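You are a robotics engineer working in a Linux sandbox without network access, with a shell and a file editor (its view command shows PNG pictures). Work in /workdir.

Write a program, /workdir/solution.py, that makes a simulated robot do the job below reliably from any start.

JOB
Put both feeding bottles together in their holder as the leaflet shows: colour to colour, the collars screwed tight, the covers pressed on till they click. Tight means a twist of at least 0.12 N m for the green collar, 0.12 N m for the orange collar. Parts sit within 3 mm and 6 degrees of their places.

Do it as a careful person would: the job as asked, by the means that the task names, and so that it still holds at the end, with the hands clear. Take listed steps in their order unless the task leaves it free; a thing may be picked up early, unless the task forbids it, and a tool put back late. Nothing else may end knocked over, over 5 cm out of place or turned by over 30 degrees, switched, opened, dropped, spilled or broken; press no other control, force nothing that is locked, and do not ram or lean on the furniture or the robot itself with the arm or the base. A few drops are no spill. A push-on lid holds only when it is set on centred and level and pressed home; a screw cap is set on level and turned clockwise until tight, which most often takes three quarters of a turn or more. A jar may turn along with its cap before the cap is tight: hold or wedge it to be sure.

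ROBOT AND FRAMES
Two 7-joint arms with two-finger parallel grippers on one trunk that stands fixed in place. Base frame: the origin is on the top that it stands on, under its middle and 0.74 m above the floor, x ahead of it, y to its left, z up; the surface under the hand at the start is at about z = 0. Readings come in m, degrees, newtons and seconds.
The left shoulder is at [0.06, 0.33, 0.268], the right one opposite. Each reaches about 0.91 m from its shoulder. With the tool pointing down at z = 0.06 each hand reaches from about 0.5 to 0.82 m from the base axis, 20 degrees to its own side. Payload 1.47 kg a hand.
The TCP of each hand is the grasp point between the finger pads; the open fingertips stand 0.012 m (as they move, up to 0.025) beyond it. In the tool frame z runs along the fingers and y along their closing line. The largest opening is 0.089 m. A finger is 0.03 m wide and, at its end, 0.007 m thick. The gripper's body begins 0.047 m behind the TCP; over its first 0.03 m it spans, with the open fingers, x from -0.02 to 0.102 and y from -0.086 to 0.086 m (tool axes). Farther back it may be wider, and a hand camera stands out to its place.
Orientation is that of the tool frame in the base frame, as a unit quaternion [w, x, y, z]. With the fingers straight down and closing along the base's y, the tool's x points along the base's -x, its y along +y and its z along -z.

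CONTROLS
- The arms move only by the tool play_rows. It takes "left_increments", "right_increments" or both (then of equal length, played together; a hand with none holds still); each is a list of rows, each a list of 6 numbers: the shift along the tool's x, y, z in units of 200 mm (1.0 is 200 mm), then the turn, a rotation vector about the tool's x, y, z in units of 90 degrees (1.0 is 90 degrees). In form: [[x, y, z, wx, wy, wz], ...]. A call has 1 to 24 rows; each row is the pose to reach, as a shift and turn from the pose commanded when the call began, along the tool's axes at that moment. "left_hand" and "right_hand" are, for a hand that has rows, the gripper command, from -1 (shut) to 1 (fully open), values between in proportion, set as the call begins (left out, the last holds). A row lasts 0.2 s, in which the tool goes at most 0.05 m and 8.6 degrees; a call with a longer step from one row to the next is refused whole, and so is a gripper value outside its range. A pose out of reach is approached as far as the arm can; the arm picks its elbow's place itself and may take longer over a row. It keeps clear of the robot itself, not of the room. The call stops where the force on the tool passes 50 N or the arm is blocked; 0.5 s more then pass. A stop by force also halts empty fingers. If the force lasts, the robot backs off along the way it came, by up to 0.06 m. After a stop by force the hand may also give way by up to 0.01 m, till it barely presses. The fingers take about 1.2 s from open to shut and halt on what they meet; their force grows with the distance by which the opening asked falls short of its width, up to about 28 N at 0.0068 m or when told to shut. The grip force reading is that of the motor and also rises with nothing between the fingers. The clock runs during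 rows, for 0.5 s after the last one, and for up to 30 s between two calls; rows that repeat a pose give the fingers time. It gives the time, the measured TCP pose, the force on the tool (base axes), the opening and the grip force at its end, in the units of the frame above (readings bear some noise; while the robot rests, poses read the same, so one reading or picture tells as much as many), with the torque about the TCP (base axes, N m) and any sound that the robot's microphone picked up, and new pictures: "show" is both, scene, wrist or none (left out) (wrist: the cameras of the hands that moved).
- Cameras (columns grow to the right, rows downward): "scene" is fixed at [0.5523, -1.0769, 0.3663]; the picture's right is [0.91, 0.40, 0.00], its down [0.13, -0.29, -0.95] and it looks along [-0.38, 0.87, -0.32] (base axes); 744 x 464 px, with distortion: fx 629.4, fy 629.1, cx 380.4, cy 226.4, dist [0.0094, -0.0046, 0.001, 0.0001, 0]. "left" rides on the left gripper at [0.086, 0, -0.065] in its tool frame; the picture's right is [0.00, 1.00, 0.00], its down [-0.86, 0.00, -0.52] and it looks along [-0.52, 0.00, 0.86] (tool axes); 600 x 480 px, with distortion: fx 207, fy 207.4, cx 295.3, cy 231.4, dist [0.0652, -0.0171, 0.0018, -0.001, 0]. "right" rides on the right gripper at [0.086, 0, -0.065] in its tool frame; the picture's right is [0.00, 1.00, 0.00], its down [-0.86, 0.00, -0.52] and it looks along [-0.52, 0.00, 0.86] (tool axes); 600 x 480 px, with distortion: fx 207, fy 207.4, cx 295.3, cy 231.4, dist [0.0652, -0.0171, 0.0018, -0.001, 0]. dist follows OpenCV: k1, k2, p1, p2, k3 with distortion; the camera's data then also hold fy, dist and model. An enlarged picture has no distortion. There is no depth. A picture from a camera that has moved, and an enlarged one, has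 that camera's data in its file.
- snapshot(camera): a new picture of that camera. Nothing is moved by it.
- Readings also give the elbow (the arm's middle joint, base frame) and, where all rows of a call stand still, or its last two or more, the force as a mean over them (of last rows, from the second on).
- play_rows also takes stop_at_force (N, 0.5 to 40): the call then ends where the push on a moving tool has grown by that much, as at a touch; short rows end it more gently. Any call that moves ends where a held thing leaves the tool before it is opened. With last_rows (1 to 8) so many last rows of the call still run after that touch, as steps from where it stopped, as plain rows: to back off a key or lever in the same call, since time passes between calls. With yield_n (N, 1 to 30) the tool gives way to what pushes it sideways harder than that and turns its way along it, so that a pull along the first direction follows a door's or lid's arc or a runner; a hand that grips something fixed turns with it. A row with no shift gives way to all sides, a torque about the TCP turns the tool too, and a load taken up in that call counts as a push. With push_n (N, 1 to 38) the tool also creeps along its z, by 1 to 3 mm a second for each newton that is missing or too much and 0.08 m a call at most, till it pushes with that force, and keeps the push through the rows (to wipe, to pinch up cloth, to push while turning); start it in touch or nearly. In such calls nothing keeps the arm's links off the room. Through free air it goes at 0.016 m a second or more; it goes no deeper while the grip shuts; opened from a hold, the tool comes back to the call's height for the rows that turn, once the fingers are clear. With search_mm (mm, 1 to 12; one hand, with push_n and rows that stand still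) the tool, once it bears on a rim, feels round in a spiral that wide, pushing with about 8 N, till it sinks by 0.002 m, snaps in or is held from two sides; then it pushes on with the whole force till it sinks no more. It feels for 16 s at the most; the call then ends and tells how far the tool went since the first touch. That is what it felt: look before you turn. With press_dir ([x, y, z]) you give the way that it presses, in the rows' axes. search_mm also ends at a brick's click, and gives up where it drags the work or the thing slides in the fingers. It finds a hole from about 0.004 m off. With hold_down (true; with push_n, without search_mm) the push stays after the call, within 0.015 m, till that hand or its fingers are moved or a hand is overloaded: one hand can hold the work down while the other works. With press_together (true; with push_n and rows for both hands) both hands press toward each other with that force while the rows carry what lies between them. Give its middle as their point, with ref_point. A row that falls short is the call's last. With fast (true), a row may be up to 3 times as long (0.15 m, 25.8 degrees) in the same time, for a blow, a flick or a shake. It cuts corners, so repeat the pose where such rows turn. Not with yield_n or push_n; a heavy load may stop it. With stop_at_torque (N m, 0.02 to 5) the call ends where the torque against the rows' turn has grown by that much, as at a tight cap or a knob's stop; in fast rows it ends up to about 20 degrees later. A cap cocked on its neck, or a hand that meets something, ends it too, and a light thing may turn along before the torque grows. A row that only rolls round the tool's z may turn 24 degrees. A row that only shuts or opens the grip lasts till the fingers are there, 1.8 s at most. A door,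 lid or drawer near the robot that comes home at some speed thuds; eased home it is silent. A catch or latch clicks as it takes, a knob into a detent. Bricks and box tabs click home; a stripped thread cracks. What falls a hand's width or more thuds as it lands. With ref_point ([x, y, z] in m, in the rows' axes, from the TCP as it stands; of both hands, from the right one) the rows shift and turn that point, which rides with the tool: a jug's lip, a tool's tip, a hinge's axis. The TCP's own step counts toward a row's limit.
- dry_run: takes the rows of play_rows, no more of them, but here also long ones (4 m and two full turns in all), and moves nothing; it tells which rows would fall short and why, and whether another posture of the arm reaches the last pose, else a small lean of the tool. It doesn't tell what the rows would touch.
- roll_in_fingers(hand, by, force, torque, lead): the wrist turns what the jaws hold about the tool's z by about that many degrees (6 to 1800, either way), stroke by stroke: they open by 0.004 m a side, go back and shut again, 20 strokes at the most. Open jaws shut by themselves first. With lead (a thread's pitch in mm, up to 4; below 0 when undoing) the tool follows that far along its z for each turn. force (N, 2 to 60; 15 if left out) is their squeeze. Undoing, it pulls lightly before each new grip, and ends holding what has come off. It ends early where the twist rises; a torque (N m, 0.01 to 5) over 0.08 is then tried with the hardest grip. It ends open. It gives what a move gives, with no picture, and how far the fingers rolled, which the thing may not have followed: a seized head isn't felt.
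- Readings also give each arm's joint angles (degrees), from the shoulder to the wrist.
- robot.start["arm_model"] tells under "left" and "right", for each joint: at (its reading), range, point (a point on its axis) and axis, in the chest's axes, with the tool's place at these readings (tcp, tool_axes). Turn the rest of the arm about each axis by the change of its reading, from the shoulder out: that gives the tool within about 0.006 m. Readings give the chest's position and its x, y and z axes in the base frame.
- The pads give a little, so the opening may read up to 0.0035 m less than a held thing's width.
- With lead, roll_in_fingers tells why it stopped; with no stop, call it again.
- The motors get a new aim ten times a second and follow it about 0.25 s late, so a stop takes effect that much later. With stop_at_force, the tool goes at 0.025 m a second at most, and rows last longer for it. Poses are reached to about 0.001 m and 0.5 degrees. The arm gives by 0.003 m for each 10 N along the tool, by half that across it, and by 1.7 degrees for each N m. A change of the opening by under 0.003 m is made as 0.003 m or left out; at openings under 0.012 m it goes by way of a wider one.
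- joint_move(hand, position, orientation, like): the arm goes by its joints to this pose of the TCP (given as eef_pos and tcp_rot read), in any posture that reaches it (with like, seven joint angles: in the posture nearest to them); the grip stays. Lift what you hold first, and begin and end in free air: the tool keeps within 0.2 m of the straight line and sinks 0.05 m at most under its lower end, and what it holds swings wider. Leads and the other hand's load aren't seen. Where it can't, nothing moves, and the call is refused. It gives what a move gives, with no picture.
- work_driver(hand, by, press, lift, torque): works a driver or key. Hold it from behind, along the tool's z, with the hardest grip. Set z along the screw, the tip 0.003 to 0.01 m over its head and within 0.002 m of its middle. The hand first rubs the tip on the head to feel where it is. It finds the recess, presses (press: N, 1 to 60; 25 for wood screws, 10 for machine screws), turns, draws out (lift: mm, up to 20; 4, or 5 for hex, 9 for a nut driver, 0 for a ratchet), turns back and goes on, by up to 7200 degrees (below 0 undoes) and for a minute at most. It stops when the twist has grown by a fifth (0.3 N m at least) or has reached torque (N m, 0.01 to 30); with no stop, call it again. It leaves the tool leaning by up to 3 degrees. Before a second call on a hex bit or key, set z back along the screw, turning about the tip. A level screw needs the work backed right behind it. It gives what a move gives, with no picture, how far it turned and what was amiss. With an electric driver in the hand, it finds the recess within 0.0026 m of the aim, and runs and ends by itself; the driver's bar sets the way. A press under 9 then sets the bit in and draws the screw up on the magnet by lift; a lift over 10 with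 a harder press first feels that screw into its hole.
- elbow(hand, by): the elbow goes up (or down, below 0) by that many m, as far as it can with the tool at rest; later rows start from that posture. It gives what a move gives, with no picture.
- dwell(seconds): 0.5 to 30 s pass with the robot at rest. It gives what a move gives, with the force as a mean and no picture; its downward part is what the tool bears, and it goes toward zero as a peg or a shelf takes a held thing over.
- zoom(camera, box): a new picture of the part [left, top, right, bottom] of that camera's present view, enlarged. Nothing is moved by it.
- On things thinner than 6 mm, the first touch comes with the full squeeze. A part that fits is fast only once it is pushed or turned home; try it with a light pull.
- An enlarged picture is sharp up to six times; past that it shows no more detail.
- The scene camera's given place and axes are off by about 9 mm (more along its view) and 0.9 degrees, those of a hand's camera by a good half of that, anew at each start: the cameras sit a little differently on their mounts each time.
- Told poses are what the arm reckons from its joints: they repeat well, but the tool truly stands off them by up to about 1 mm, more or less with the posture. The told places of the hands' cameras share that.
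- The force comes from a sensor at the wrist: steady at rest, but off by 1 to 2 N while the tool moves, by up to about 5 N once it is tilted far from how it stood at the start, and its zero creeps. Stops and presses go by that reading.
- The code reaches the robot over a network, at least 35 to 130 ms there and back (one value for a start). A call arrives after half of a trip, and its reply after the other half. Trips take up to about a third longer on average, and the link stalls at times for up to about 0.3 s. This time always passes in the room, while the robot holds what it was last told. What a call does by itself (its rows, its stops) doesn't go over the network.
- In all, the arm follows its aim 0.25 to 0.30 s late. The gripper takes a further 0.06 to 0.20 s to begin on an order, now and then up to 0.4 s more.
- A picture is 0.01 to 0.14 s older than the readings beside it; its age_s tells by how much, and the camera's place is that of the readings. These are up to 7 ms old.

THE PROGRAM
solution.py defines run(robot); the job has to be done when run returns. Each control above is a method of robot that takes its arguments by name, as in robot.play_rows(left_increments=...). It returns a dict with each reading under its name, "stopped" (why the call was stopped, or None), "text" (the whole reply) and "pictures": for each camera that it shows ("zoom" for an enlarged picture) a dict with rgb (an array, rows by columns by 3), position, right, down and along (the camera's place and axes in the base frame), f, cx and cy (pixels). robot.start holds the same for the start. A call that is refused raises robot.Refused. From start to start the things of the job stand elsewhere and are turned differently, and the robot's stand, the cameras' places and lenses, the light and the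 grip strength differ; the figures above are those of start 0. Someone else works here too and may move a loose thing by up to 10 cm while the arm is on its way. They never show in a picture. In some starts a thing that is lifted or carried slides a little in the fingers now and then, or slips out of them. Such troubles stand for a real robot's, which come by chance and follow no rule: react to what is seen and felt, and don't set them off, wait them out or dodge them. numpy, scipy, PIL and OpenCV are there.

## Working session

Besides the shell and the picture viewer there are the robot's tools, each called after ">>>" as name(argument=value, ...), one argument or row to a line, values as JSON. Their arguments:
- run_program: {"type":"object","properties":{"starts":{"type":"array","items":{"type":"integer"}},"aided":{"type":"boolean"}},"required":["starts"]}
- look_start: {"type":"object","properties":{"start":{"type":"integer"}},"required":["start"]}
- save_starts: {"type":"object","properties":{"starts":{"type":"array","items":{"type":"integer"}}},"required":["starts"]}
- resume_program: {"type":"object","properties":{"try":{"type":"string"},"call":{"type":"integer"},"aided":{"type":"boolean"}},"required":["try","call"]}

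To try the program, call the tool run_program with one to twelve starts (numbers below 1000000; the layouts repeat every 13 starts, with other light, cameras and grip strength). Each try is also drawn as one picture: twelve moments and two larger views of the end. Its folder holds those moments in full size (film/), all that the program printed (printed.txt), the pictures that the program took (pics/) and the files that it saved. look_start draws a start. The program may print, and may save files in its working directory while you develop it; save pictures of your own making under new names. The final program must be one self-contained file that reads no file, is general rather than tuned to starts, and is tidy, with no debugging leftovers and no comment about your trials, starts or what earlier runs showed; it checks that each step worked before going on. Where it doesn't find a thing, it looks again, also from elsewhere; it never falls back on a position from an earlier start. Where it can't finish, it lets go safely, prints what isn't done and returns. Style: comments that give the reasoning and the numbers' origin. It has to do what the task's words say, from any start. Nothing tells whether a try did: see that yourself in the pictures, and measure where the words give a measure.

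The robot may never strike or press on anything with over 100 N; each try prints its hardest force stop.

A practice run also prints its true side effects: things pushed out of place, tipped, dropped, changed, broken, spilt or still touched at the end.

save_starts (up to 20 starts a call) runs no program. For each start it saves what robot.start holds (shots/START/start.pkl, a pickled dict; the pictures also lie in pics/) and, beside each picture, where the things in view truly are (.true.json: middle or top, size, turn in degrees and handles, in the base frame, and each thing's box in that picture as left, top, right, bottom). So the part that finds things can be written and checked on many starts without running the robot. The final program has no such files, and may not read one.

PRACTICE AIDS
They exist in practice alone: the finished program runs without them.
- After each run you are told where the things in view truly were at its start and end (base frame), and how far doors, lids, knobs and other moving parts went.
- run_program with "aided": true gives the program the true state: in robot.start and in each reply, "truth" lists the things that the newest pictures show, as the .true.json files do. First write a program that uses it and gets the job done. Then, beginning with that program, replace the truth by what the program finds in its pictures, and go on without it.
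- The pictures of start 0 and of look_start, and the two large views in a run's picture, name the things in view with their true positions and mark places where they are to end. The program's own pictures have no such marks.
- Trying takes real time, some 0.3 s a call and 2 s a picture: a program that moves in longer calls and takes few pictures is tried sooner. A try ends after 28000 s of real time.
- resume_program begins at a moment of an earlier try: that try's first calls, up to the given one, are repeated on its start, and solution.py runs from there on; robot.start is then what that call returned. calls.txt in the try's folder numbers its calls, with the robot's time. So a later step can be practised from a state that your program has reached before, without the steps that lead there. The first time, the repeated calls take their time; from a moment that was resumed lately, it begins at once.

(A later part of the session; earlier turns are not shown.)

```bash
cd /workdir; grep -v "dry:" runs/019_start42/log.txt | cut -c1-230 | awk '/pick_standing teat/ && !f {f=1} f' | head -150
```

```text
pick_standing teat of the green bottle #117
    #120 t=117.7 [6, 0.24] p=[ 141.2 -130.2  150.4] tw=0 ln=0.3 F=[0.3, 0.2, -0.1] T=0.0 w=54.8 g=0.1 
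  measure teat of the green bottle pic36 moved=[ 0.7 -1. ] score=0.79 err=[ 0.8 -0.2  0. ] tilt=0
    #122 t=119.3 [4] p=[ 142.1 -130.3   75.7] tw=-0 ln=0.3 F=[-0.4, -0.3, 0.1] T=0.0 w=54.8 g=0.0 
    #123 t=121.9 [10, 6] p=[ 141.6 -129.2   29.4] tw=0 ln=0.4 F=[0.1, -0.2, -0.3] T=0.01 w=54.8 g=0.1 
  measure teat of the green bottle pic37 moved=[ 0.2 -0.5] score=0.68 err=[ 1.  -0.7  0. ] tilt=0
    #125 t=123.5 [1, -0.48] p=[ 141.6 -129.5   29.2] tw=0 ln=0.4 F=[0.2, -0.1, -0.3] T=0.01 w=24.1 g=2.7 
put teat of the green bottle #126
    #128 t=126.7 [12] p=[ 183.7 -250.   207.4] tw=0 ln=0.3 F=[0.0, 0.2, -0.4] T=0.0 w=24.1 g=3.3 
  measure vent tube of the green bottle pic39 moved=[-0.  -0.1] score=0.65 err=[0.4 0.2 0. ] tilt=0
  hold pic40 slide=0.0 s=0.77 free=[0.1 0.  0.2] [0.  0.1 0. ] s=0.77 exact=True  true-mine middle (tool) [ 0.8 -0.4 -0.2] tilt 1
    #131 t=128.4 [3] p=[ 182.2 -251.4  165.8] tw=0 ln=0.5 F=[0.1, 0.0, -0.2] T=0.0 w=24.1 g=2.6 
    #132 t=129.7 [3, 5] p=[ 182.6 -251.3  158.5] tw=-0 ln=0.5 F=[-0.2, 0.0, 0.5] T=0.01 w=24.1 g=2.5 ['stopped in row 3 (right hand): the force on the tool changed by as much as was asked; the commanded pose now l']
    #133 t=130.8 [2, 5] p=[ 182.6 -251.3  158.5] tw=-0 ln=0.6 F=[-0.1, 0.1, 0.7] T=0.0 w=24.1 g=2.9 ['stopped in row 2 (right hand): the force on the tool changed by as much as was asked; the commanded pose now l']
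    #134 t=132.6 [2] p=[ 183.  -252.3  205.8] tw=1 ln=0.4 F=[-0.1, -0.2, -0.8] T=0.0 w=24.1 g=2.7 
  TROUBLE the teat of the green bottle caught 7 mm above its seat
set_down teat of the green bottle #134
    #136 t=136.1 [8] p=[ 234.5 -134.5   65.5] tw=-1 ln=0.5 F=[0.0, 0.1, -0.2] T=0.0 w=24.1 g=3.5 
    #137 t=137.2 [2] p=[ 234.9 -136.3   46.6] tw=0 ln=0.4 F=[0.0, 0.1, -0.4] T=0.0 w=24.1 g=3.1 
    #138 t=138.6 [4, 4] p=[ 235.1 -135.7   28.2] tw=0 ln=0.6 F=[-0.8, 0.7, 1.1] T=0.01 w=24.1 g=3.2 
    #139 t=140.0 [1, 0.13] p=[ 235.3 -135.4   27. ] tw=0 ln=0.6 F=[-0.1, 0.2, -0.3] T=0.01 w=50.8 g=0.0 
    #140 t=141.4 [4] p=[ 235.  -135.9  127.2] tw=0 ln=0.7 F=[-0.1, -0.4, -0.4] T=0.0 w=50.8 g=0.0 
    #142 t=143.6 [7, 1.0] p=[ 235.  -136.2  200. ] tw=70 ln=0.1 F=[-0.1, 0.0, -0.1] T=0.0 w=88.7 g=0.1 
    #145 t=146.6 [11, 1.0] p=[ 234.4 -136.4  199.9] tw=-70 ln=0.5 F=[-0.1, -0.1, -0.3] T=0.0 w=88.7 g=0.0 
  inspect teat of the green bottle pics[41, 42] at [ 234.2 -136.6   11. ] -> mid [ 236.3 -136.6   21.8] tilt 0 to -19 s=0.77 3s true [ 235. -137.   21.] tilt 0
pick_standing teat of the green bottle #146
    #149 t=152.2 [6, 0.24] p=[ 236.4 -136.3  150.6] tw=-0 ln=0.2 F=[0.0, 0.1, -0.1] T=0.0 w=54.8 g=0.1 
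  measure teat of the green bottle pic43 moved=[-0.4 -0.4] score=0.79 err=[0.9 0.  0. ] tilt=0
    #151 t=153.8 [4] p=[ 236.3 -137.3   75.5] tw=0 ln=0.2 F=[-0.1, 0.0, -0.3] T=0.0 w=54.8 g=0.1 
    #152 t=156.5 [10, 6] p=[ 235.6 -136.5   28.9] tw=-0 ln=0.3 F=[0.1, 0.2, -0.3] T=0.01 w=54.8 g=0.0 
  measure teat of the green bottle pic44 moved=[0.2 0.2] score=0.66 err=[1.1 0.2 0. ] tilt=0
    #154 t=158.0 [1, -0.48] p=[ 235.4 -136.5   28.7] tw=-0 ln=0.3 F=[-0.1, 0.2, -0.3] T=0.01 w=24.1 g=2.9 
put teat of the green bottle #155
    #157 t=160.9 [10] p=[ 182.4 -252.4  206.9] tw=0 ln=0.5 F=[0.1, 0.1, -0.2] T=0.0 w=24.1 g=2.5 
  measure vent tube of the green bottle pic46 moved=[ 0.2 -0.5] score=0.68 err=[ 0.6 -0.3  0. ] tilt=0
  hold pic47 slide=0.0 s=0.75 free=[-0.   0.1  0. ] [0.1 0.2 0. ] s=0.75 exact=True  true-mine middle (tool) [-0.2  0.3 -0.6] tilt 1
    #160 t=162.5 [3] p=[ 181.8 -252.5  166. ] tw=1 ln=0.6 F=[0.0, -0.1, -0.2] T=0.01 w=24.1 g=3.1 
    #161 t=163.9 [3, 5] p=[ 182.1 -252.5  157.3] tw=0 ln=0.3 F=[0.1, 0.1, -0.3] T=0.01 w=24.1 g=2.8 ['stopped in row 3 (right hand): the force on the tool changed by as much as was asked; the commanded pose now l']
    #162 t=164.9 [2, 5] p=[ 182.2 -252.1  154.2] tw=-0 ln=0.3 F=[-0.3, 0.3, 2.7] T=0.01 w=24.1 g=2.7 
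    #163 t=166.1 [1, -0.04] p=[ 182.  -251.9  152. ] tw=-0 ln=0.8 F=[0.2, 0.1, -0.2] T=0.0 w=42.9 g=0.1 
    #164 t=167.3 [3] p=[ 181.5 -252.   209.6] tw=-0 ln=0.8 F=[0.1, 0.1, -0.3] T=0.0 w=42.9 g=0.0 
  measure teat of the green bottle pic48 moved=[0.3 0.1] score=0.66 err=[ 1.  -0.2  0. ] tilt=0
pick_standing teat of the orange bottle #165
    #168 t=170.1 [9, 0.24] p=[ 293.5 -517.8  149.3] tw=0 ln=0.4 F=[0.1, 0.2, 0.0] T=0.01 w=54.8 g=0.0 
  measure teat of the orange bottle pic49 moved=[-0.9 -1.7] score=0.80 err=[0.8 0.2 0. ] tilt=0
    #170 t=171.8 [4] p=[ 293.3 -519.7   75.7] tw=0 ln=0.3 F=[0.0, 0.2, -0.2] T=0.0 w=54.8 g=0.1 
    #171 t=174.5 [10, 6] p=[ 292.5 -519.6   29.2] tw=0 ln=0.2 F=[0.1, 0.1, -0.1] T=0.0 w=54.8 g=0.1 
  measure teat of the orange bottle pic50 moved=[-0.1 -0.4] score=0.74 err=[ 0.6 -0.2  0. ] tilt=0
    #173 t=176.1 [1, -0.48] p=[ 292.7 -519.6   29.1] tw=0 ln=0.3 F=[0.1, 0.2, -0.2] T=0.0 w=24.1 g=2.8 
put teat of the orange bottle #174
    #176 t=179.5 [12] p=[ 262.5 -325.5  206.1] tw=0 ln=0.5 F=[0.0, 0.1, -0.2] T=0.0 w=24.1 g=2.0 
  measure vent tube of the orange bottle pic52 moved=[-0.2 -0. ] score=0.63 err=[-0.3  0.4  0. ] tilt=0
  hold pic53 slide=-0.2 s=0.78 free=[0.  0.1 0.1] [0.1 0.4 0. ] s=0.78 exact=True  true-mine middle (tool) [-0.  -0.5 -1.4] tilt 1
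    #179 t=181.2 [3] p=[ 262.7 -325.7  166.1] tw=-0 ln=0.3 F=[0.0, 0.1, 0.1] T=0.01 w=24.1 g=1.8 
    #180 t=182.6 [3, 5] p=[ 264.4 -325.7  158.3] tw=0 ln=0.2 F=[-0.1, 0.2, 1.1] T=0.01 w=24.1 g=2.9 ['stopped in row 3 (right hand): the force on the tool changed by as much as was asked; the commanded pose now l']
    #181 t=186.3 [2, 5] p=[ 264.2 -325.8  157.6] tw=-0 ln=0.5 F=[0.0, 0.3, -0.2] T=0.0 w=24.4 g=2.8 ['stopped in row 2 (right hand): the force on the tool changed by as much as was asked; the commanded pose now l']
    #182 t=191.0 [2] p=[ 263.1 -325.3  207.1] tw=-0 ln=0.5 F=[0.1, 0.1, -0.4] T=-0.01 w=24.1 g=3.7 
  TROUBLE the teat of the orange bottle caught 6 mm above its seat
set_down teat of the orange bottle #182
    #184 t=223.8 [10] p=[ 227.6 -471.4   64. ] tw=-0 ln=0.6 F=[0.1, 0.4, -0.3] T=0.0 w=24.1 g=2.6 
    #185 t=225.6 [2] p=[ 230.2 -472.5   47. ] tw=0 ln=0.4 F=[0.2, 0.2, -0.2] T=0.0 w=24.1 g=2.3 
    #186 t=227.0 [4, 4] p=[ 229.1 -472.    27.8] tw=-0 ln=0.4 F=[0.5, -0.3, 0.6] T=0.0 w=24.1 g=2.8 
    #187 t=228.4 [1, 0.13] p=[ 228.8 -472.    27. ] tw=-0 ln=0.5 F=[0.2, 0.3, -0.3] T=0.0 w=50.8 g=0.1 
    #188 t=229.9 [4] p=[ 229.1 -471.8  127.5] tw=-0 ln=0.6 F=[0.2, 0.1, -0.4] T=0.0 w=50.8 g=0.1 
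    #190 t=232.0 [7, 1.0] p=[ 228.8 -472.5  200. ] tw=70 ln=0.1 F=[0.1, 0.1, -0.1] T=0.0 w=88.7 g=0.0 
    #193 t=235.0 [11, 1.0] p=[ 229.  -471.4  199.3] tw=-70 ln=0.3 F=[0.2, 0.3, -0.1] T=0.0 w=88.7 g=0.1 
  inspect teat of the orange bottle pics[54, 55] at [ 228.8 -471.8   10.7] -> mid [ 230.3 -471.3   21.5] tilt 0 to -108 s=0.76 4s true [ 229. -471.   21.] tilt 0
pick_standing teat of the orange bottle #194
    #197 t=241.7 [6, 0.24] p=[ 230.1 -471.4  150. ] tw=0 ln=0.2 F=[0.1, 0.3, -0.2] T=0.0 w=54.8 g=0.0 
  measure teat of the orange bottle pic56 moved=[-0.3  0. ] score=0.80 err=[ 1.  -0.3  0. ] tilt=0
    #199 t=243.5 [4] p=[ 229.5 -471.2   76.2] tw=0 ln=0.3 F=[-0.2, 0.3, 0.4] T=0.0 w=54.8 g=0.1 
    #200 t=246.1 [10, 6] p=[ 229.8 -471.8   29.3] tw=0 ln=0.3 F=[0.1, 0.2, 0.0] T=0.0 w=54.8 g=0.1 
  measure teat of the orange bottle pic57 moved=[-0.4 -0. ] score=0.74 err=[ 0.5 -0.3  0. ] tilt=0
    #202 t=247.7 [1, -0.48] p=[ 229.8 -471.9   29.4] tw=0 ln=0.3 F=[0.1, 0.2, 0.1] T=0.0 w=24.1 g=2.7 
put teat of the orange bottle #203
    #205 t=250.9 [12] p=[ 264.2 -325.5  207.6] tw=-0 ln=0.3 F=[0.1, 0.5, -0.1] T=0.0 w=23.5 g=2.2 
  measure vent tube of the orange bottle pic59 moved=[ 0.5 -0.3] score=0.62 err=[0.2 0.  0. ] tilt=0
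  hold pic60 slide=0.3 s=0.82 free=[0.1 0.1 0.1] [ 0.1  0.7 -0. ] s=0.82 exact=True  true-mine middle (tool) [ 1.3  0.5 -0.3] tilt 0
    #208 t=252.6 [3] p=[ 264.6 -326.3  166. ] tw=-0 ln=0.4 F=[-0.1, 0.2, -0.2] T=0.0 w=23.5 g=1.9 
    #209 t=254.0 [3, 5] p=[ 266.3 -326.3  158.4] tw=0 ln=0.5 F=[-0.1, 0.3, 0.5] T=0.0 w=25.5 g=6.7 ['stopped in row 3 (right hand): the force on the tool changed by as much as was asked; the commanded pose now l']
    #210 t=255.0 [2, 5] p=[ 264.6 -325.7  154. ] tw=-0 ln=0.5 F=[0.2, 0.5, 3.4] T=0.01 w=26.1 g=8.6 
    #211 t=256.2 [1, -0.04] p=[ 263.5 -326.   151.8] tw=-0 ln=0.5 F=[0.1, 0.4, -0.1] T=0.0 w=42.9 g=0.1 
    #212 t=257.4 [3] p=[ 263.3 -325.8  209.3] tw=-0 ln=0.5 F=[0.0, 0.2, -0.2] T=0.0 w=42.9 g=0.1 
  measure teat of the orange bottle pic61 moved=[-0.3 -0.2] score=0.72 err=[ 0.9 -0.1  0. ] tilt=0
pick_standing green collar #213
    #223 t=260.9 [8, 0.49] p=[  16.  -168.   150.4] tw=0 ln=4.6 F=[0.2, 0.2, -0.2] T=0.0 w=65.5 g=0.0 
  measure green collar pic62 moved=[ 0.7 -0.3] score=0.66 err=[0.5 0.4 0. ] tilt=0
    #225 t=262.5 [4] p=[  16.2 -168.7   56.7] tw=0 ln=5.4 F=[0.5, 0.3, -0.1] T=0.0 w=65.5 g=0.0 
    #226 t=264.8 [6, 6] p=[  17.  -168.1   27.5] tw=0 ln=4.8 F=[0.2, 0.4, 0.0] T=0.01 w=65.5 g=0.1 
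  measure green collar pic63 moved=[0.4 0.3] score=0.59 err=[0.9 0.7 0. ] tilt=0
    #228 t=266.9 [1, -1.0] p=[  16.9 -168.1   27.5] tw=0 ln=4.8 F=[0.2, 0.3, 0.4] T=0.0 w=46.1 g=26.9 
put green collar #229
    #231 t=271.0 [16] p=[ 182.6 -251.8  221.3] tw=-0 ln=5.0 F=[0.1, 0.5, -0.1] T=0.0 w=46.1 g=27.0 
  measure teat of the green bottle pic65 moved=[-0.2 -0.6] score=0.66 err=[ 0.8 -0.8  0. ] tilt=0
  hold pic66 slide=0.0 s=0.62 free=[ 0.  0. -0.] [ 0. -0. -0.] s=0.61 exact=True  true-mine middle (tool) [ 0.2 -1.  -0. ] tilt 0
    #234 t=272.8 [3] p=[ 181.5 -252.1  159.9] tw=-0 ln=4.4 F=[-0.2, 0.4, 0.0] T=0.01 w=46.1 g=27.3 
    #235 t=274.5 [4, 5] p=[ 182.  -252.3  143.4] tw=0 ln=4.8 F=[0.0, 0.2, 0.4] T=0.01 w=46.1 g=27.3 ['stopped in row 4 (right hand): the force on the tool changed by as much as was asked; the commanded pose now l']
    #236 t=276.0 [1, 0.4] p=[ 182.1 -252.3  143.4] tw=0 ln=4.8 F=[0.3, 0.3, 0.0] T=0.01 w=62.1 g=0.0 
    #237 t=277.0 [2] p=[ 181.6 -252.2  183.5] tw=-0 ln=4.6 F=[0.2, 0.3, -0.3] T=0.0 w=62.1 g=0.0 
  measure green collar pic67 moved=[-0.1  0.5] score=0.55 err=[ 0.7 -0.2 -1. ] tilt=0
screw green collar #238
    #246 t=280.0 [8, 0.35] p=[ 181.8 -252.3  200.9] tw=60 ln=0.3 F=[0.1, 0.4, -0.3] T=0.0 w=59.2 g=0.0 
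  measure green collar pic68 moved=[ 0.2 -0.3] score=0.57 err=[ 0.9 -0.5 -1. ] tilt=0
    #248 t=281.2 [2] p=[ 182.4 -252.8  171.3] tw=61 ln=0.1 F=[0.2, 0.2, -0.1] T=0.0 w=59.2 g=0.0 
    #249 t=283.2 [7, 6] p=[ 181.7 -252.5  141.3] tw=60 ln=0.3 F=[0.2, 0.3, 0.0] T=0.01 w=59.2 g=0.0 
    #250 t=285.4 [1, -1.0] p=[ 181.7 -252.5  141.5] tw=60 ln=0.3 F=[0.1, 0.2, 0.2] T=0.01 w=46.1 g=27.9 
    #251 t=290.2 [21, 7] p=[ 182.7 -252.   140.6] tw=-60 ln=0.2 F=[-1.5, -0.1, 7.4] T=0.01 w=46.1 g=27.0 
    #252 t=291.8 [1, 0.35] p=[ 182.8 -252.   140.6] tw=-60 ln=0.3 F=[-0.1, 0.3, -0.5] T=0.0 w=60.0 g=0.0 
    #253 t=294.4 [10] p=[ 181.  -252.6  136.1] tw=60 ln=0.4 F=[0.1, 0.2, -0.3] T=0.0 w=60.0 g=0.0 
  TROUBLE the arm did not arrive (out of reach)
    #254 t=295.3 [1, 0.35] p=[ 181.  -252.8  136. ] tw=60 ln=0.3 F=[0.0, 0.0, -0.3] T=0.0 w=60.0 g=0.0 
look_round  #254
    #255 t=296.9 [5] p=[ 180.6 -252.4  340.9] tw=60 ln=0.2 F=[0.2, 0.0, -0.2] T=0.0 w=60.0 g=0.1 
    #256 t=300.1 [] p=[ 386.6 -482.8  359.8] tw=0 ln=0.1 F=[0.3, 0.0, -0.3] T=0.0 w=60.0 g=0.1 
    #257 t=302.1 [3, 1.0] p=[ 391.6 -561.7  300.1] tw=0 ln=0.3 F=[0.1, 0.2, -0.2] T=0.01 w=88.7 g=0.1 
    #259 t=304.2 [7, 1.0] p=[ 383.9 -301.4  299.2] tw=-0 ln=0.3 F=[0.1, 0.1, -0.5] T=0.0 w=88.7 g=0.1 
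    #261 t=306.4 [7, 1.0] p=[ 275.5 -113.4  301. ] tw=-0 ln=0.1 F=[0.3, 0.0, -0.1] T=0.01 w=88.7 g=0.0 
    #263 t=307.9 [4, 1.0] p=[102.4 -88.8 240.5] tw=-0 ln=0.2 F=[0.2, 0.0, -0.6] T=0.0 w=88.7 g=0.2 
    #265 t=309.1 [4, 1.0] p=[   3.  -105.6  228.5] tw=0 ln=0.2 F=[0.0, 0.1, -0.2] T=0.0 w=88.7 g=0.1 ["right hand out of reach, approached as far as the arm can: row 2 (row 2: the arm would meet the robot's body; "]
  found ['socg [182, -253]', 'soco [263, -326]', 'colo [389, -589]', 'covg [162, -48]', 'covo [479, -510]'] missing []
screw green collar #266
    #274 t=314.8 [10, 0.35] p=[ 180.9 -253.2  200.2] tw=60 ln=0.4 F=[0.4, 0.2, -0.5] T=0.0 w=60.0 g=0.0 
  measure green collar pic74 moved=[0.1 1.1] score=0.57 err=[ 1.  -0.4  0. ] tilt=0
    #276 t=316.0 [2] p=[ 182.8 -251.5  171.3] tw=60 ln=0.2 F=[-0.1, 0.3, -0.3] T=0.01 w=60.0 g=0.1 
    #277 t=318.0 [7, 6] p=[ 181.9 -251.   141.2] tw=59 ln=0.2 F=[0.0, 0.2, -0.5] T=0.01 w=60.0 g=0.1 
    #278 t=320.0 [1, -1.0] p=[ 181.6 -251.   141.2] tw=59 ln=0.1 F=[-0.5, -0.1, 0.0] T=0.0 w=46.1 g=27.0 
    #279 t=324.8 [21, 7] p=[ 182.5 -250.9  139.6] tw=-60 ln=0.3 F=[-2.1, -2.0, 7.3] T=0.03 w=45.5 g=26.7 
    #280 t=326.4 [1, 0.35] p=[ 182.6 -251.   139.6] tw=-60 ln=0.4 F=[0.2, 0.0, -0.3] T=0.0 w=60.0 g=0.0 
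    #281 t=328.9 [9] p=[ 181.9 -251.6  137.1] tw=60 ln=0.6 F=[0.2, 0.2, -0.4] T=0.0 w=60.0 g=0.1 
    #282 t=330.8 [1, -1.0] p=[ 181.9 -251.6  137.3] tw=60 ln=0.5 F=[0.0, 0.1, -0.2] T=0.0 w=45.5 g=26.7 
    #283 t=335.7 [21, 7] p=[ 182.4 -251.8  135.9] tw=-60 ln=0.1 F=[-1.9, 0.3, 5.9] T=0.01 w=45.5 g=26.1 
    #284 t=337.4 [1, 0.35] p=[ 182.3 -251.9  135.9] tw=-60 ln=0.1 F=[-0.1, 0.0, -0.4] T=0.0 w=59.7 g=0.0 
    #285 t=340.0 [10] p=[ 181.8 -251.2  135.4] tw=60 ln=0.3 F=[0.1, 0.0, -0.2] T=0.01 w=59.7 g=0.0 
    #286 t=342.1 [1, -1.0] p=[ 181.7 -251.2  135.5] tw=60 ln=0.3 F=[0.0, 0.0, 0.0] T=0.01 w=45.5 g=27.6 
    #287 t=346.9 [21, 7] p=[ 183.  -250.8  134.3] tw=-61 ln=0.7 F=[-3.2, -1.3, 7.9] T=0.03 w=45.5 g=27.3 
    #288 t=348.5 [1, 0.35] p=[ 182.8 -250.9  134.4] tw=-61 ln=0.7 F=[0.2, 0.3, -0.3] T=0.0 w=59.7 g=0.1 
    #289 t=351.1 [10] p=[ 181.6 -251.6  134.8] tw=60 ln=0.4 F=[0.4, 0.3, -0.1] T=0.0 w=59.7 g=0.0 
    #290 t=353.1 [1, -1.0] p=[ 181.6 -251.6  134.8] tw=60 ln=0.3 F=[0.4, 0.2, 0.1] T=0.0 w=45.5 g=27.2 
    #291 t=359.9 [21, 7] p=[ 182.7 -251.   134.4] tw=-60 ln=0.5 F=[-2.2, 0.4, 6.3] T=0.1 w=45.5 g=26.3 
    #292 t=361.6 [1, 0.35] p=[ 182.7 -251.   134.4] tw=-60 ln=0.5 F=[-0.2, 0.2, -0.3] T=0.0 w=59.7 g=0.1 
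    #293 t=364.0 [9] p=[ 181.3 -251.7  133.7] tw=59 ln=0.3 F=[0.2, 0.2, -0.3] T=0.0 w=59.7 g=0.1 
    #294 t=365.9 [1, -1.0] p=[ 181.3 -251.7  133.8] tw=59 ln=0.2 F=[0.2, 0.2, -0.1] T=0.0 w=45.5 g=27.4 
    #295 t=371.2 [17, 7] p=[ 181.7 -250.3  133.7] tw=-26 ln=0.4 F=[-1.9, -0.7, 6.2] T=0.11 w=45.5 g=27.1 
    #296 t=372.8 [1, 0.35] p=[ 181.6 -250.4  133.8] tw=-26 ln=0.5 F=[0.1, 0.1, -0.4] T=0.0 w=59.7 g=0.1 
    #297 t=374.8 [7] p=[ 182.1 -251.9  133. ] tw=60 ln=0.5 F=[0.2, 0.3, -0.5] T=0.0 w=59.7 g=0.1 
    #298 t=376.6 [1, -1.0] p=[ 182.  -251.9  133. ] tw=60 ln=0.5 F=[0.0, 0.4, -0.1] T=0.0 w=46.1 g=27.6 
    #299 t=378.7 [12, 17] p=[ 183.  -250.7  133.2] tw=57 ln=0.8 F=[-0.1, 0.1, 0.2] T=0.0 w=46.1 g=27.6 ['stopped in row 8 (right hand): the torque grew by the amount asked; the commanded pose is now the measured one']
    #300 t=380.0 [1, 0.35] p=[ 183.  -250.7  133.2] tw=57 ln=0.8 F=[0.0, 0.2, -0.4] T=0.0 w=60.0 g=0.1 
    #301 t=381.0 [2] p=[ 182.3 -251.6  136.1] tw=60 ln=0.1 F=[0.0, 0.1, -0.5] T=0.0 w=60.0 g=0.2 
    #302 t=383.0 [1, -1.0] p=[ 182.3 -251.6  136.2] tw=60 ln=0.1 F=[0.0, 0.2, -0.3] T=0.0 w=45.5 g=27.7 
```

```bash
cd /workdir; ls runs/019_start44 runs/019_start44/pics | head -20; tail -12 runs/019_start44/calls.txt | cut -c1-250; cat runs/019_start44/printed.txt | tail; free -m; ps aux --sort=-%mem | head -5 | cut -c1-200
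```

```text
runs/019_start44:
calls.txt
film
film.png
pics
printed.txt
solution.py

runs/019_start44/pics:
000_left.json
000_left.png
000_right.json
000_right.png
000_scene.json
000_scene.png
006_right.json
006_right.png
008_right.json
008_right.png
010_right.json
187 191.7 s dry_run
188 191.9 s dry_run
189 193.7 s play_rows
190 193.9 s zoom
191 195.4 s play_rows
192 198.2 s play_rows
193 198.3 s zoom
194 199.8 s play_rows
195 199.9 s zoom
196 230.1 s dry_run
197 252.3 s play_rows
198 256.8 s zoom
               total        used        free      shared  buff/cache   available
Mem:            3984         279        3760          13         136        3704
Swap:              0           0           0
USER       PID %CPU %MEM    VSZ   RSS TTY      STAT START   TIME COMMAND
root         1  0.2  0.3  64928 13024 ?        S<Ll 05:38   0:33 /process_api --firecracker-init --addr 0.0.0.0:2024 --max-ws-buffer-size 32768 --block-local-connections --log-vsock-port 5002 --contro
agent     3243  0.0  0.1   7112  4228 ?        R    09:03   0:00 ps aux --sort=-%mem
agent      444  0.0  0.0   6304  3796 ?        Ss   05:38   0:00 bash /dev/fd/3
```

```bash
cd /workdir; grep -v "dry:" runs/019_start42/log.txt | grep -E ", 17\]|TROUBLE|measure green collar" | cut -c1-170 | head -70
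```

```text
  TROUBLE the teat of the green bottle caught 7 mm above its seat
  TROUBLE the teat of the orange bottle caught 6 mm above its seat
  measure green collar pic62 moved=[ 0.7 -0.3] score=0.66 err=[0.5 0.4 0. ] tilt=0
  measure green collar pic63 moved=[0.4 0.3] score=0.59 err=[0.9 0.7 0. ] tilt=0
  measure green collar pic67 moved=[-0.1  0.5] score=0.55 err=[ 0.7 -0.2 -1. ] tilt=0
  measure green collar pic68 moved=[ 0.2 -0.3] score=0.57 err=[ 0.9 -0.5 -1. ] tilt=0
  TROUBLE the arm did not arrive (out of reach)
  measure green collar pic74 moved=[0.1 1.1] score=0.57 err=[ 1.  -0.4  0. ] tilt=0
    #299 t=378.7 [12, 17] p=[ 183.  -250.7  133.2] tw=57 ln=0.8 F=[-0.1, 0.1, 0.2] T=0.0 w=46.1 g=27.6 ['stopped in row 8 (right hand): the torque grew by the amount aske
    #303 t=385.1 [12, 17] p=[ 183.1 -251.5  136.2] tw=58 ln=0.2 F=[-0.2, -0.6, 1.0] T=0.0 w=45.5 g=27.6 ['stopped in row 8 (right hand): the torque grew by the amount ask
    #307 t=391.4 [12, 17] p=[ 182.  -251.4  136.2] tw=58 ln=0.5 F=[-0.4, -0.2, 1.3] T=0.01 w=45.5 g=27.4 ['stopped in row 8 (right hand): the torque grew by the amount as
    #311 t=397.9 [12, 17] p=[ 182.9 -250.7  135.7] tw=54 ln=0.7 F=[0.0, 0.0, 1.0] T=0.0 w=45.2 g=25.7 ['stopped in row 9 (right hand): the torque grew by the amount asked
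    #315 t=404.6 [12, 17] p=[ 182.5 -251.9  134.1] tw=52 ln=0.3 F=[-0.2, 0.0, 1.1] T=0.0 w=45.2 g=25.0 ['stopped in row 9 (right hand): the torque grew by the amount aske
    #319 t=411.2 [12, 17] p=[ 182.5 -250.8  133.6] tw=46 ln=0.2 F=[-0.2, 0.2, 0.8] T=0.0 w=45.2 g=25.1 ['stopped in row 9 (right hand): the torque grew by the amount aske
    #323 t=417.6 [12, 17] p=[ 182.6 -251.6  134.2] tw=56 ln=0.1 F=[0.1, 0.2, -0.3] T=-0.01 w=46.1 g=25.1 ['stopped in row 9 (right hand): the torque grew by the amount as
    #327 t=424.3 [12, 17] p=[ 183.  -251.1  134.2] tw=49 ln=0.5 F=[-0.2, -0.3, 0.7] T=0.0 w=45.2 g=25.8 ['stopped in row 9 (right hand): the torque grew by the amount ask
    #331 t=431.0 [12, 17] p=[ 182.3 -251.7  133.5] tw=44 ln=0.5 F=[-0.5, 0.1, 1.1] T=0.0 w=45.2 g=23.8 ['stopped in row 9 (right hand): the torque grew by the amount aske
    #335 t=437.7 [12, 17] p=[ 182.5 -250.6  134.6] tw=57 ln=0.2 F=[-0.2, -0.1, 0.4] T=0.0 w=46.7 g=26.6 ['stopped in row 8 (right hand): the torque grew by the amount ask
    #339 t=444.1 [12, 17] p=[ 182.9 -251.4  134.8] tw=57 ln=0.1 F=[-0.2, -0.2, -0.4] T=0.0 w=46.7 g=27.3 ['stopped in row 8 (right hand): the torque grew by the amount as
    #343 t=451.2 [12, 17] p=[ 182.8 -251.1  133.1] tw=44 ln=0.4 F=[-0.5, 0.0, 1.0] T=0.0 w=45.2 g=24.2 ['stopped in row 9 (right hand): the torque grew by the amount aske
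    #347 t=457.7 [12, 17] p=[ 182.7 -250.9  134.3] tw=56 ln=0.2 F=[-0.1, 0.2, 0.5] T=0.0 w=46.7 g=27.4 ['stopped in row 8 (right hand): the torque grew by the amount aske
    #351 t=464.2 [12, 17] p=[ 182.8 -250.8  134.5] tw=55 ln=0.6 F=[-0.1, -0.1, -0.4] T=0.0 w=46.7 g=26.9 ['stopped in row 9 (right hand): the torque grew by the amount as
    #355 t=470.6 [12, 17] p=[ 182.8 -250.9  134.4] tw=56 ln=0.1 F=[0.2, 0.3, -0.5] T=0.0 w=46.4 g=25.9 ['stopped in row 8 (right hand): the torque grew by the amount aske
    #359 t=476.8 [12, 17] p=[ 183.  -250.6  133.7] tw=45 ln=0.4 F=[-0.6, 0.1, 1.5] T=0.0 w=45.2 g=24.5 ['stopped in row 9 (right hand): the torque grew by the amount aske
    #363 t=483.3 [12, 17] p=[ 183.1 -250.9  134.3] tw=56 ln=0.3 F=[0.0, 0.1, -0.4] T=0.0 w=46.4 g=25.1 ['stopped in row 9 (right hand): the torque grew by the amount aske
    #367 t=490.0 [12, 17] p=[ 182.8 -251.4  133.3] tw=45 ln=0.3 F=[-0.4, 0.1, 0.6] T=0.02 w=45.2 g=24.1 ['stopped in row 9 (right hand): the torque grew by the amount ask
    #371 t=496.5 [12, 17] p=[ 183.4 -251.5  134.8] tw=57 ln=0.4 F=[-0.4, -0.2, 0.3] T=0.01 w=46.7 g=26.9 ['stopped in row 8 (right hand): the torque grew by the amount as
    #375 t=502.9 [12, 17] p=[ 183.3 -251.1  133.9] tw=54 ln=0.5 F=[0.2, 0.0, 0.2] T=0.0 w=46.7 g=26.3 ['stopped in row 9 (right hand): the torque grew by the amount asked
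    #379 t=509.3 [12, 17] p=[ 183.8 -250.9  135.4] tw=56 ln=0.3 F=[-0.1, 0.3, -0.2] T=0.0 w=46.7 g=26.7 ['stopped in row 9 (right hand): the torque grew by the amount ask
    #383 t=516.4 [12, 17] p=[ 183.3 -250.5  132.4] tw=36 ln=0.7 F=[-0.1, 0.0, 0.6] T=0.0 w=45.2 g=23.7 ['stopped in row 11 (right hand): the torque grew by the amount ask
    #387 t=523.0 [12, 17] p=[ 184.  -250.8  135.5] tw=57 ln=0.5 F=[0.1, 0.2, 0.4] T=0.0 w=46.4 g=27.1 ['stopped in row 8 (right hand): the torque grew by the amount asked
    #391 t=529.5 [12, 17] p=[ 183.8 -251.2  136.3] tw=56 ln=0.5 F=[-0.1, -0.1, 0.9] T=0.0 w=45.5 g=27.2 ['stopped in row 9 (right hand): the torque grew by the amount ask
    #395 t=535.9 [12, 17] p=[ 183.5 -251.   136.2] tw=56 ln=0.7 F=[-0.5, -0.3, 1.4] T=0.0 w=45.5 g=27.1 ['stopped in row 9 (right hand): the torque grew by the amount ask
  TROUBLE the green collar does not get tight
  measure green collar pic80 moved=[1.3 4.1] score=0.38 err=[1.3 1.7 5. ] tilt=0
  TROUBLE the arm did not arrive (out of reach)
  measure green collar pic86 moved=[1.  2.4] score=0.35 err=[1.3 2.  5. ] tilt=0
    #487 t=717.2 [12, 17] p=[ 185.  -244.3  133.1] tw=56 ln=0.5 F=[-0.6, -0.4, 0.9] T=0.0 w=46.4 g=27.0 ['stopped in row 8 (right hand): the torque grew by the amount ask
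    #491 t=723.4 [12, 17] p=[ 184.7 -243.2  136. ] tw=56 ln=0.1 F=[-0.4, -0.4, 1.1] T=0.0 w=46.1 g=27.0 ['stopped in row 8 (right hand): the torque grew by the amount ask
    #495 t=730.0 [12, 17] p=[ 185.2 -244.3  136.2] tw=57 ln=0.2 F=[-0.1, -0.3, 1.3] T=0.0 w=45.2 g=27.1 ['stopped in row 8 (right hand): the torque grew by the amount ask
    #499 t=736.4 [12, 17] p=[ 185.2 -244.   136.1] tw=55 ln=0.5 F=[-0.4, -0.4, 1.6] T=0.0 w=45.5 g=26.4 ['stopped in row 9 (right hand): the torque grew by the amount ask
    #503 t=742.9 [12, 17] p=[ 185.1 -244.1  134.8] tw=52 ln=0.7 F=[0.1, -0.3, 0.8] T=0.0 w=45.5 g=25.8 ['stopped in row 9 (right hand): the torque grew by the amount aske
    #507 t=749.5 [12, 17] p=[ 185.5 -244.1  134.8] tw=48 ln=0.3 F=[-0.1, -0.2, 0.6] T=0.0 w=45.5 g=24.6 ['stopped in row 9 (right hand): the torque grew by the amount ask
    #511 t=755.8 [12, 17] p=[ 184.6 -244.3  133.5] tw=53 ln=0.1 F=[-0.1, -0.2, 0.1] T=0.0 w=45.5 g=24.4 ['stopped in row 9 (right hand): the torque grew by the amount ask
    #515 t=762.9 [12, 17] p=[ 184.5 -244.2  133.2] tw=46 ln=0.2 F=[-0.6, -0.3, 1.2] T=-0.01 w=45.2 g=24.6 ['stopped in row 9 (right hand): the torque grew by the amount a
    #519 t=769.3 [12, 17] p=[ 184.4 -244.3  133.2] tw=53 ln=0.0 F=[0.2, 0.6, -0.3] T=-0.01 w=46.1 g=25.0 ['stopped in row 9 (right hand): the torque grew by the amount as
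    #523 t=776.1 [12, 17] p=[ 184.8 -244.3  134. ] tw=45 ln=0.1 F=[-0.7, -0.3, 0.8] T=0.0 w=45.2 g=25.0 ['stopped in row 9 (right hand): the torque grew by the amount ask
    #527 t=782.6 [12, 17] p=[ 185.2 -244.6  133.8] tw=54 ln=0.4 F=[0.2, -0.1, -0.3] T=0.0 w=46.4 g=26.2 ['stopped in row 9 (right hand): the torque grew by the amount ask
    #531 t=789.2 [12, 17] p=[ 184.8 -243.9  133. ] tw=44 ln=0.3 F=[-0.4, 0.0, 1.4] T=0.0 w=45.2 g=24.1 ['stopped in row 9 (right hand): the torque grew by the amount aske
    #535 t=795.8 [12, 17] p=[ 185.4 -244.9  135. ] tw=56 ln=0.1 F=[-0.1, 0.1, 0.0] T=0.0 w=46.7 g=27.0 ['stopped in row 8 (right hand): the torque grew by the amount aske
    #539 t=802.2 [12, 17] p=[ 184.9 -244.   135.5] tw=55 ln=0.4 F=[0.3, 0.0, -0.2] T=0.0 w=46.7 g=27.3 ['stopped in row 9 (right hand): the torque grew by the amount aske
    #543 t=808.6 [12, 17] p=[ 185.1 -244.   135.7] tw=55 ln=0.3 F=[0.2, 0.0, 1.1] T=0.0 w=46.7 g=27.3 ['stopped in row 9 (right hand): the torque grew by the amount asked
    #547 t=815.0 [12, 17] p=[ 185.2 -244.1  135.2] tw=56 ln=0.3 F=[-0.3, -0.1, 0.7] T=0.0 w=46.7 g=27.7 ['stopped in row 9 (right hand): the torque grew by the amount ask
    #551 t=821.4 [12, 17] p=[ 185.6 -244.4  135.5] tw=56 ln=0.3 F=[-0.3, -0.6, 0.6] T=0.0 w=46.7 g=27.6 ['stopped in row 9 (right hand): the torque grew by the amount ask
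    #555 t=827.8 [12, 17] p=[ 185.8 -244.3  135.8] tw=56 ln=0.5 F=[-0.1, 0.1, 0.8] T=0.0 w=46.4 g=27.3 ['stopped in row 8 (right hand): the torque grew by the amount aske
    #559 t=834.2 [12, 17] p=[ 185.8 -243.8  136.4] tw=56 ln=0.2 F=[-0.2, 0.1, 1.3] T=0.0 w=46.1 g=27.3 ['stopped in row 8 (right hand): the torque grew by the amount aske
    #563 t=840.5 [12, 17] p=[ 185.5 -244.2  136.5] tw=55 ln=0.4 F=[0.1, 0.0, 1.6] T=0.0 w=45.5 g=27.5 ['stopped in row 9 (right hand): the torque grew by the amount asked
    #567 t=846.8 [12, 17] p=[ 185.4 -244.3  135.4] tw=52 ln=0.1 F=[-0.2, -0.2, 1.1] T=0.0 w=45.2 g=26.0 ['stopped in row 9 (right hand): the torque grew by the amount ask
    #571 t=853.4 [12, 17] p=[ 185.6 -243.8  132.8] tw=46 ln=0.3 F=[-0.5, -0.3, 1.6] T=0.0 w=45.5 g=25.1 ['stopped in row 9 (right hand): the torque grew by the amount ask
    #575 t=859.6 [12, 17] p=[ 185.  -244.4  134.5] tw=56 ln=0.3 F=[0.3, 0.2, 0.1] T=0.0 w=46.1 g=25.2 ['stopped in row 9 (right hand): the torque grew by the amount asked
    #579 t=866.4 [12, 17] p=[ 185.4 -244.6  134. ] tw=46 ln=0.1 F=[-0.5, -0.1, 0.4] T=0.0 w=45.2 g=25.0 ['stopped in row 9 (right hand): the torque grew by the amount ask
    #583 t=873.2 [12, 17] p=[ 185.5 -243.6  133.9] tw=55 ln=0.1 F=[0.0, -0.2, 0.1] T=0.0 w=46.4 g=25.7 ['stopped in row 9 (right hand): the torque grew by the amount aske
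  TROUBLE the green collar does not get tight
  measure green collar pic92 moved=[1.4 2.5] score=0.37 err=[0.7 1.6 5. ] tilt=0
  TROUBLE the arm did not arrive (out of reach)
  measure green collar pic98 moved=[-1.   1.4] score=0.35 err=[0.7 2.  5. ] tilt=0
    #663 t=1014.4 [12, 17] p=[ 185.7 -239.8  133.7] tw=47 ln=0.8 F=[-0.9, -0.8, 1.8] T=-0.01 w=46.1 g=26.7 ['stopped in row 9 (right hand): the torque grew by the amount 
    #667 t=1021.2 [12, 17] p=[ 185.3 -240.2  133.3] tw=45 ln=0.3 F=[-0.9, -0.5, 0.9] T=0.0 w=45.5 g=25.5 ['stopped in row 9 (right hand): the torque grew by the amount as
    #671 t=1027.6 [12, 17] p=[ 185.2 -240.2  133.7] tw=55 ln=0.3 F=[-0.1, 0.1, -0.3] T=0.0 w=46.4 g=25.5 ['stopped in row 9 (right hand): the torque grew by the amount as
    #675 t=1034.4 [12, 17] p=[ 186.  -240.   132.9] tw=43 ln=0.2 F=[-0.6, -0.2, 1.5] T=0.0 w=45.5 g=24.1 ['stopped in row 9 (right hand): the torque grew by the amount as
```

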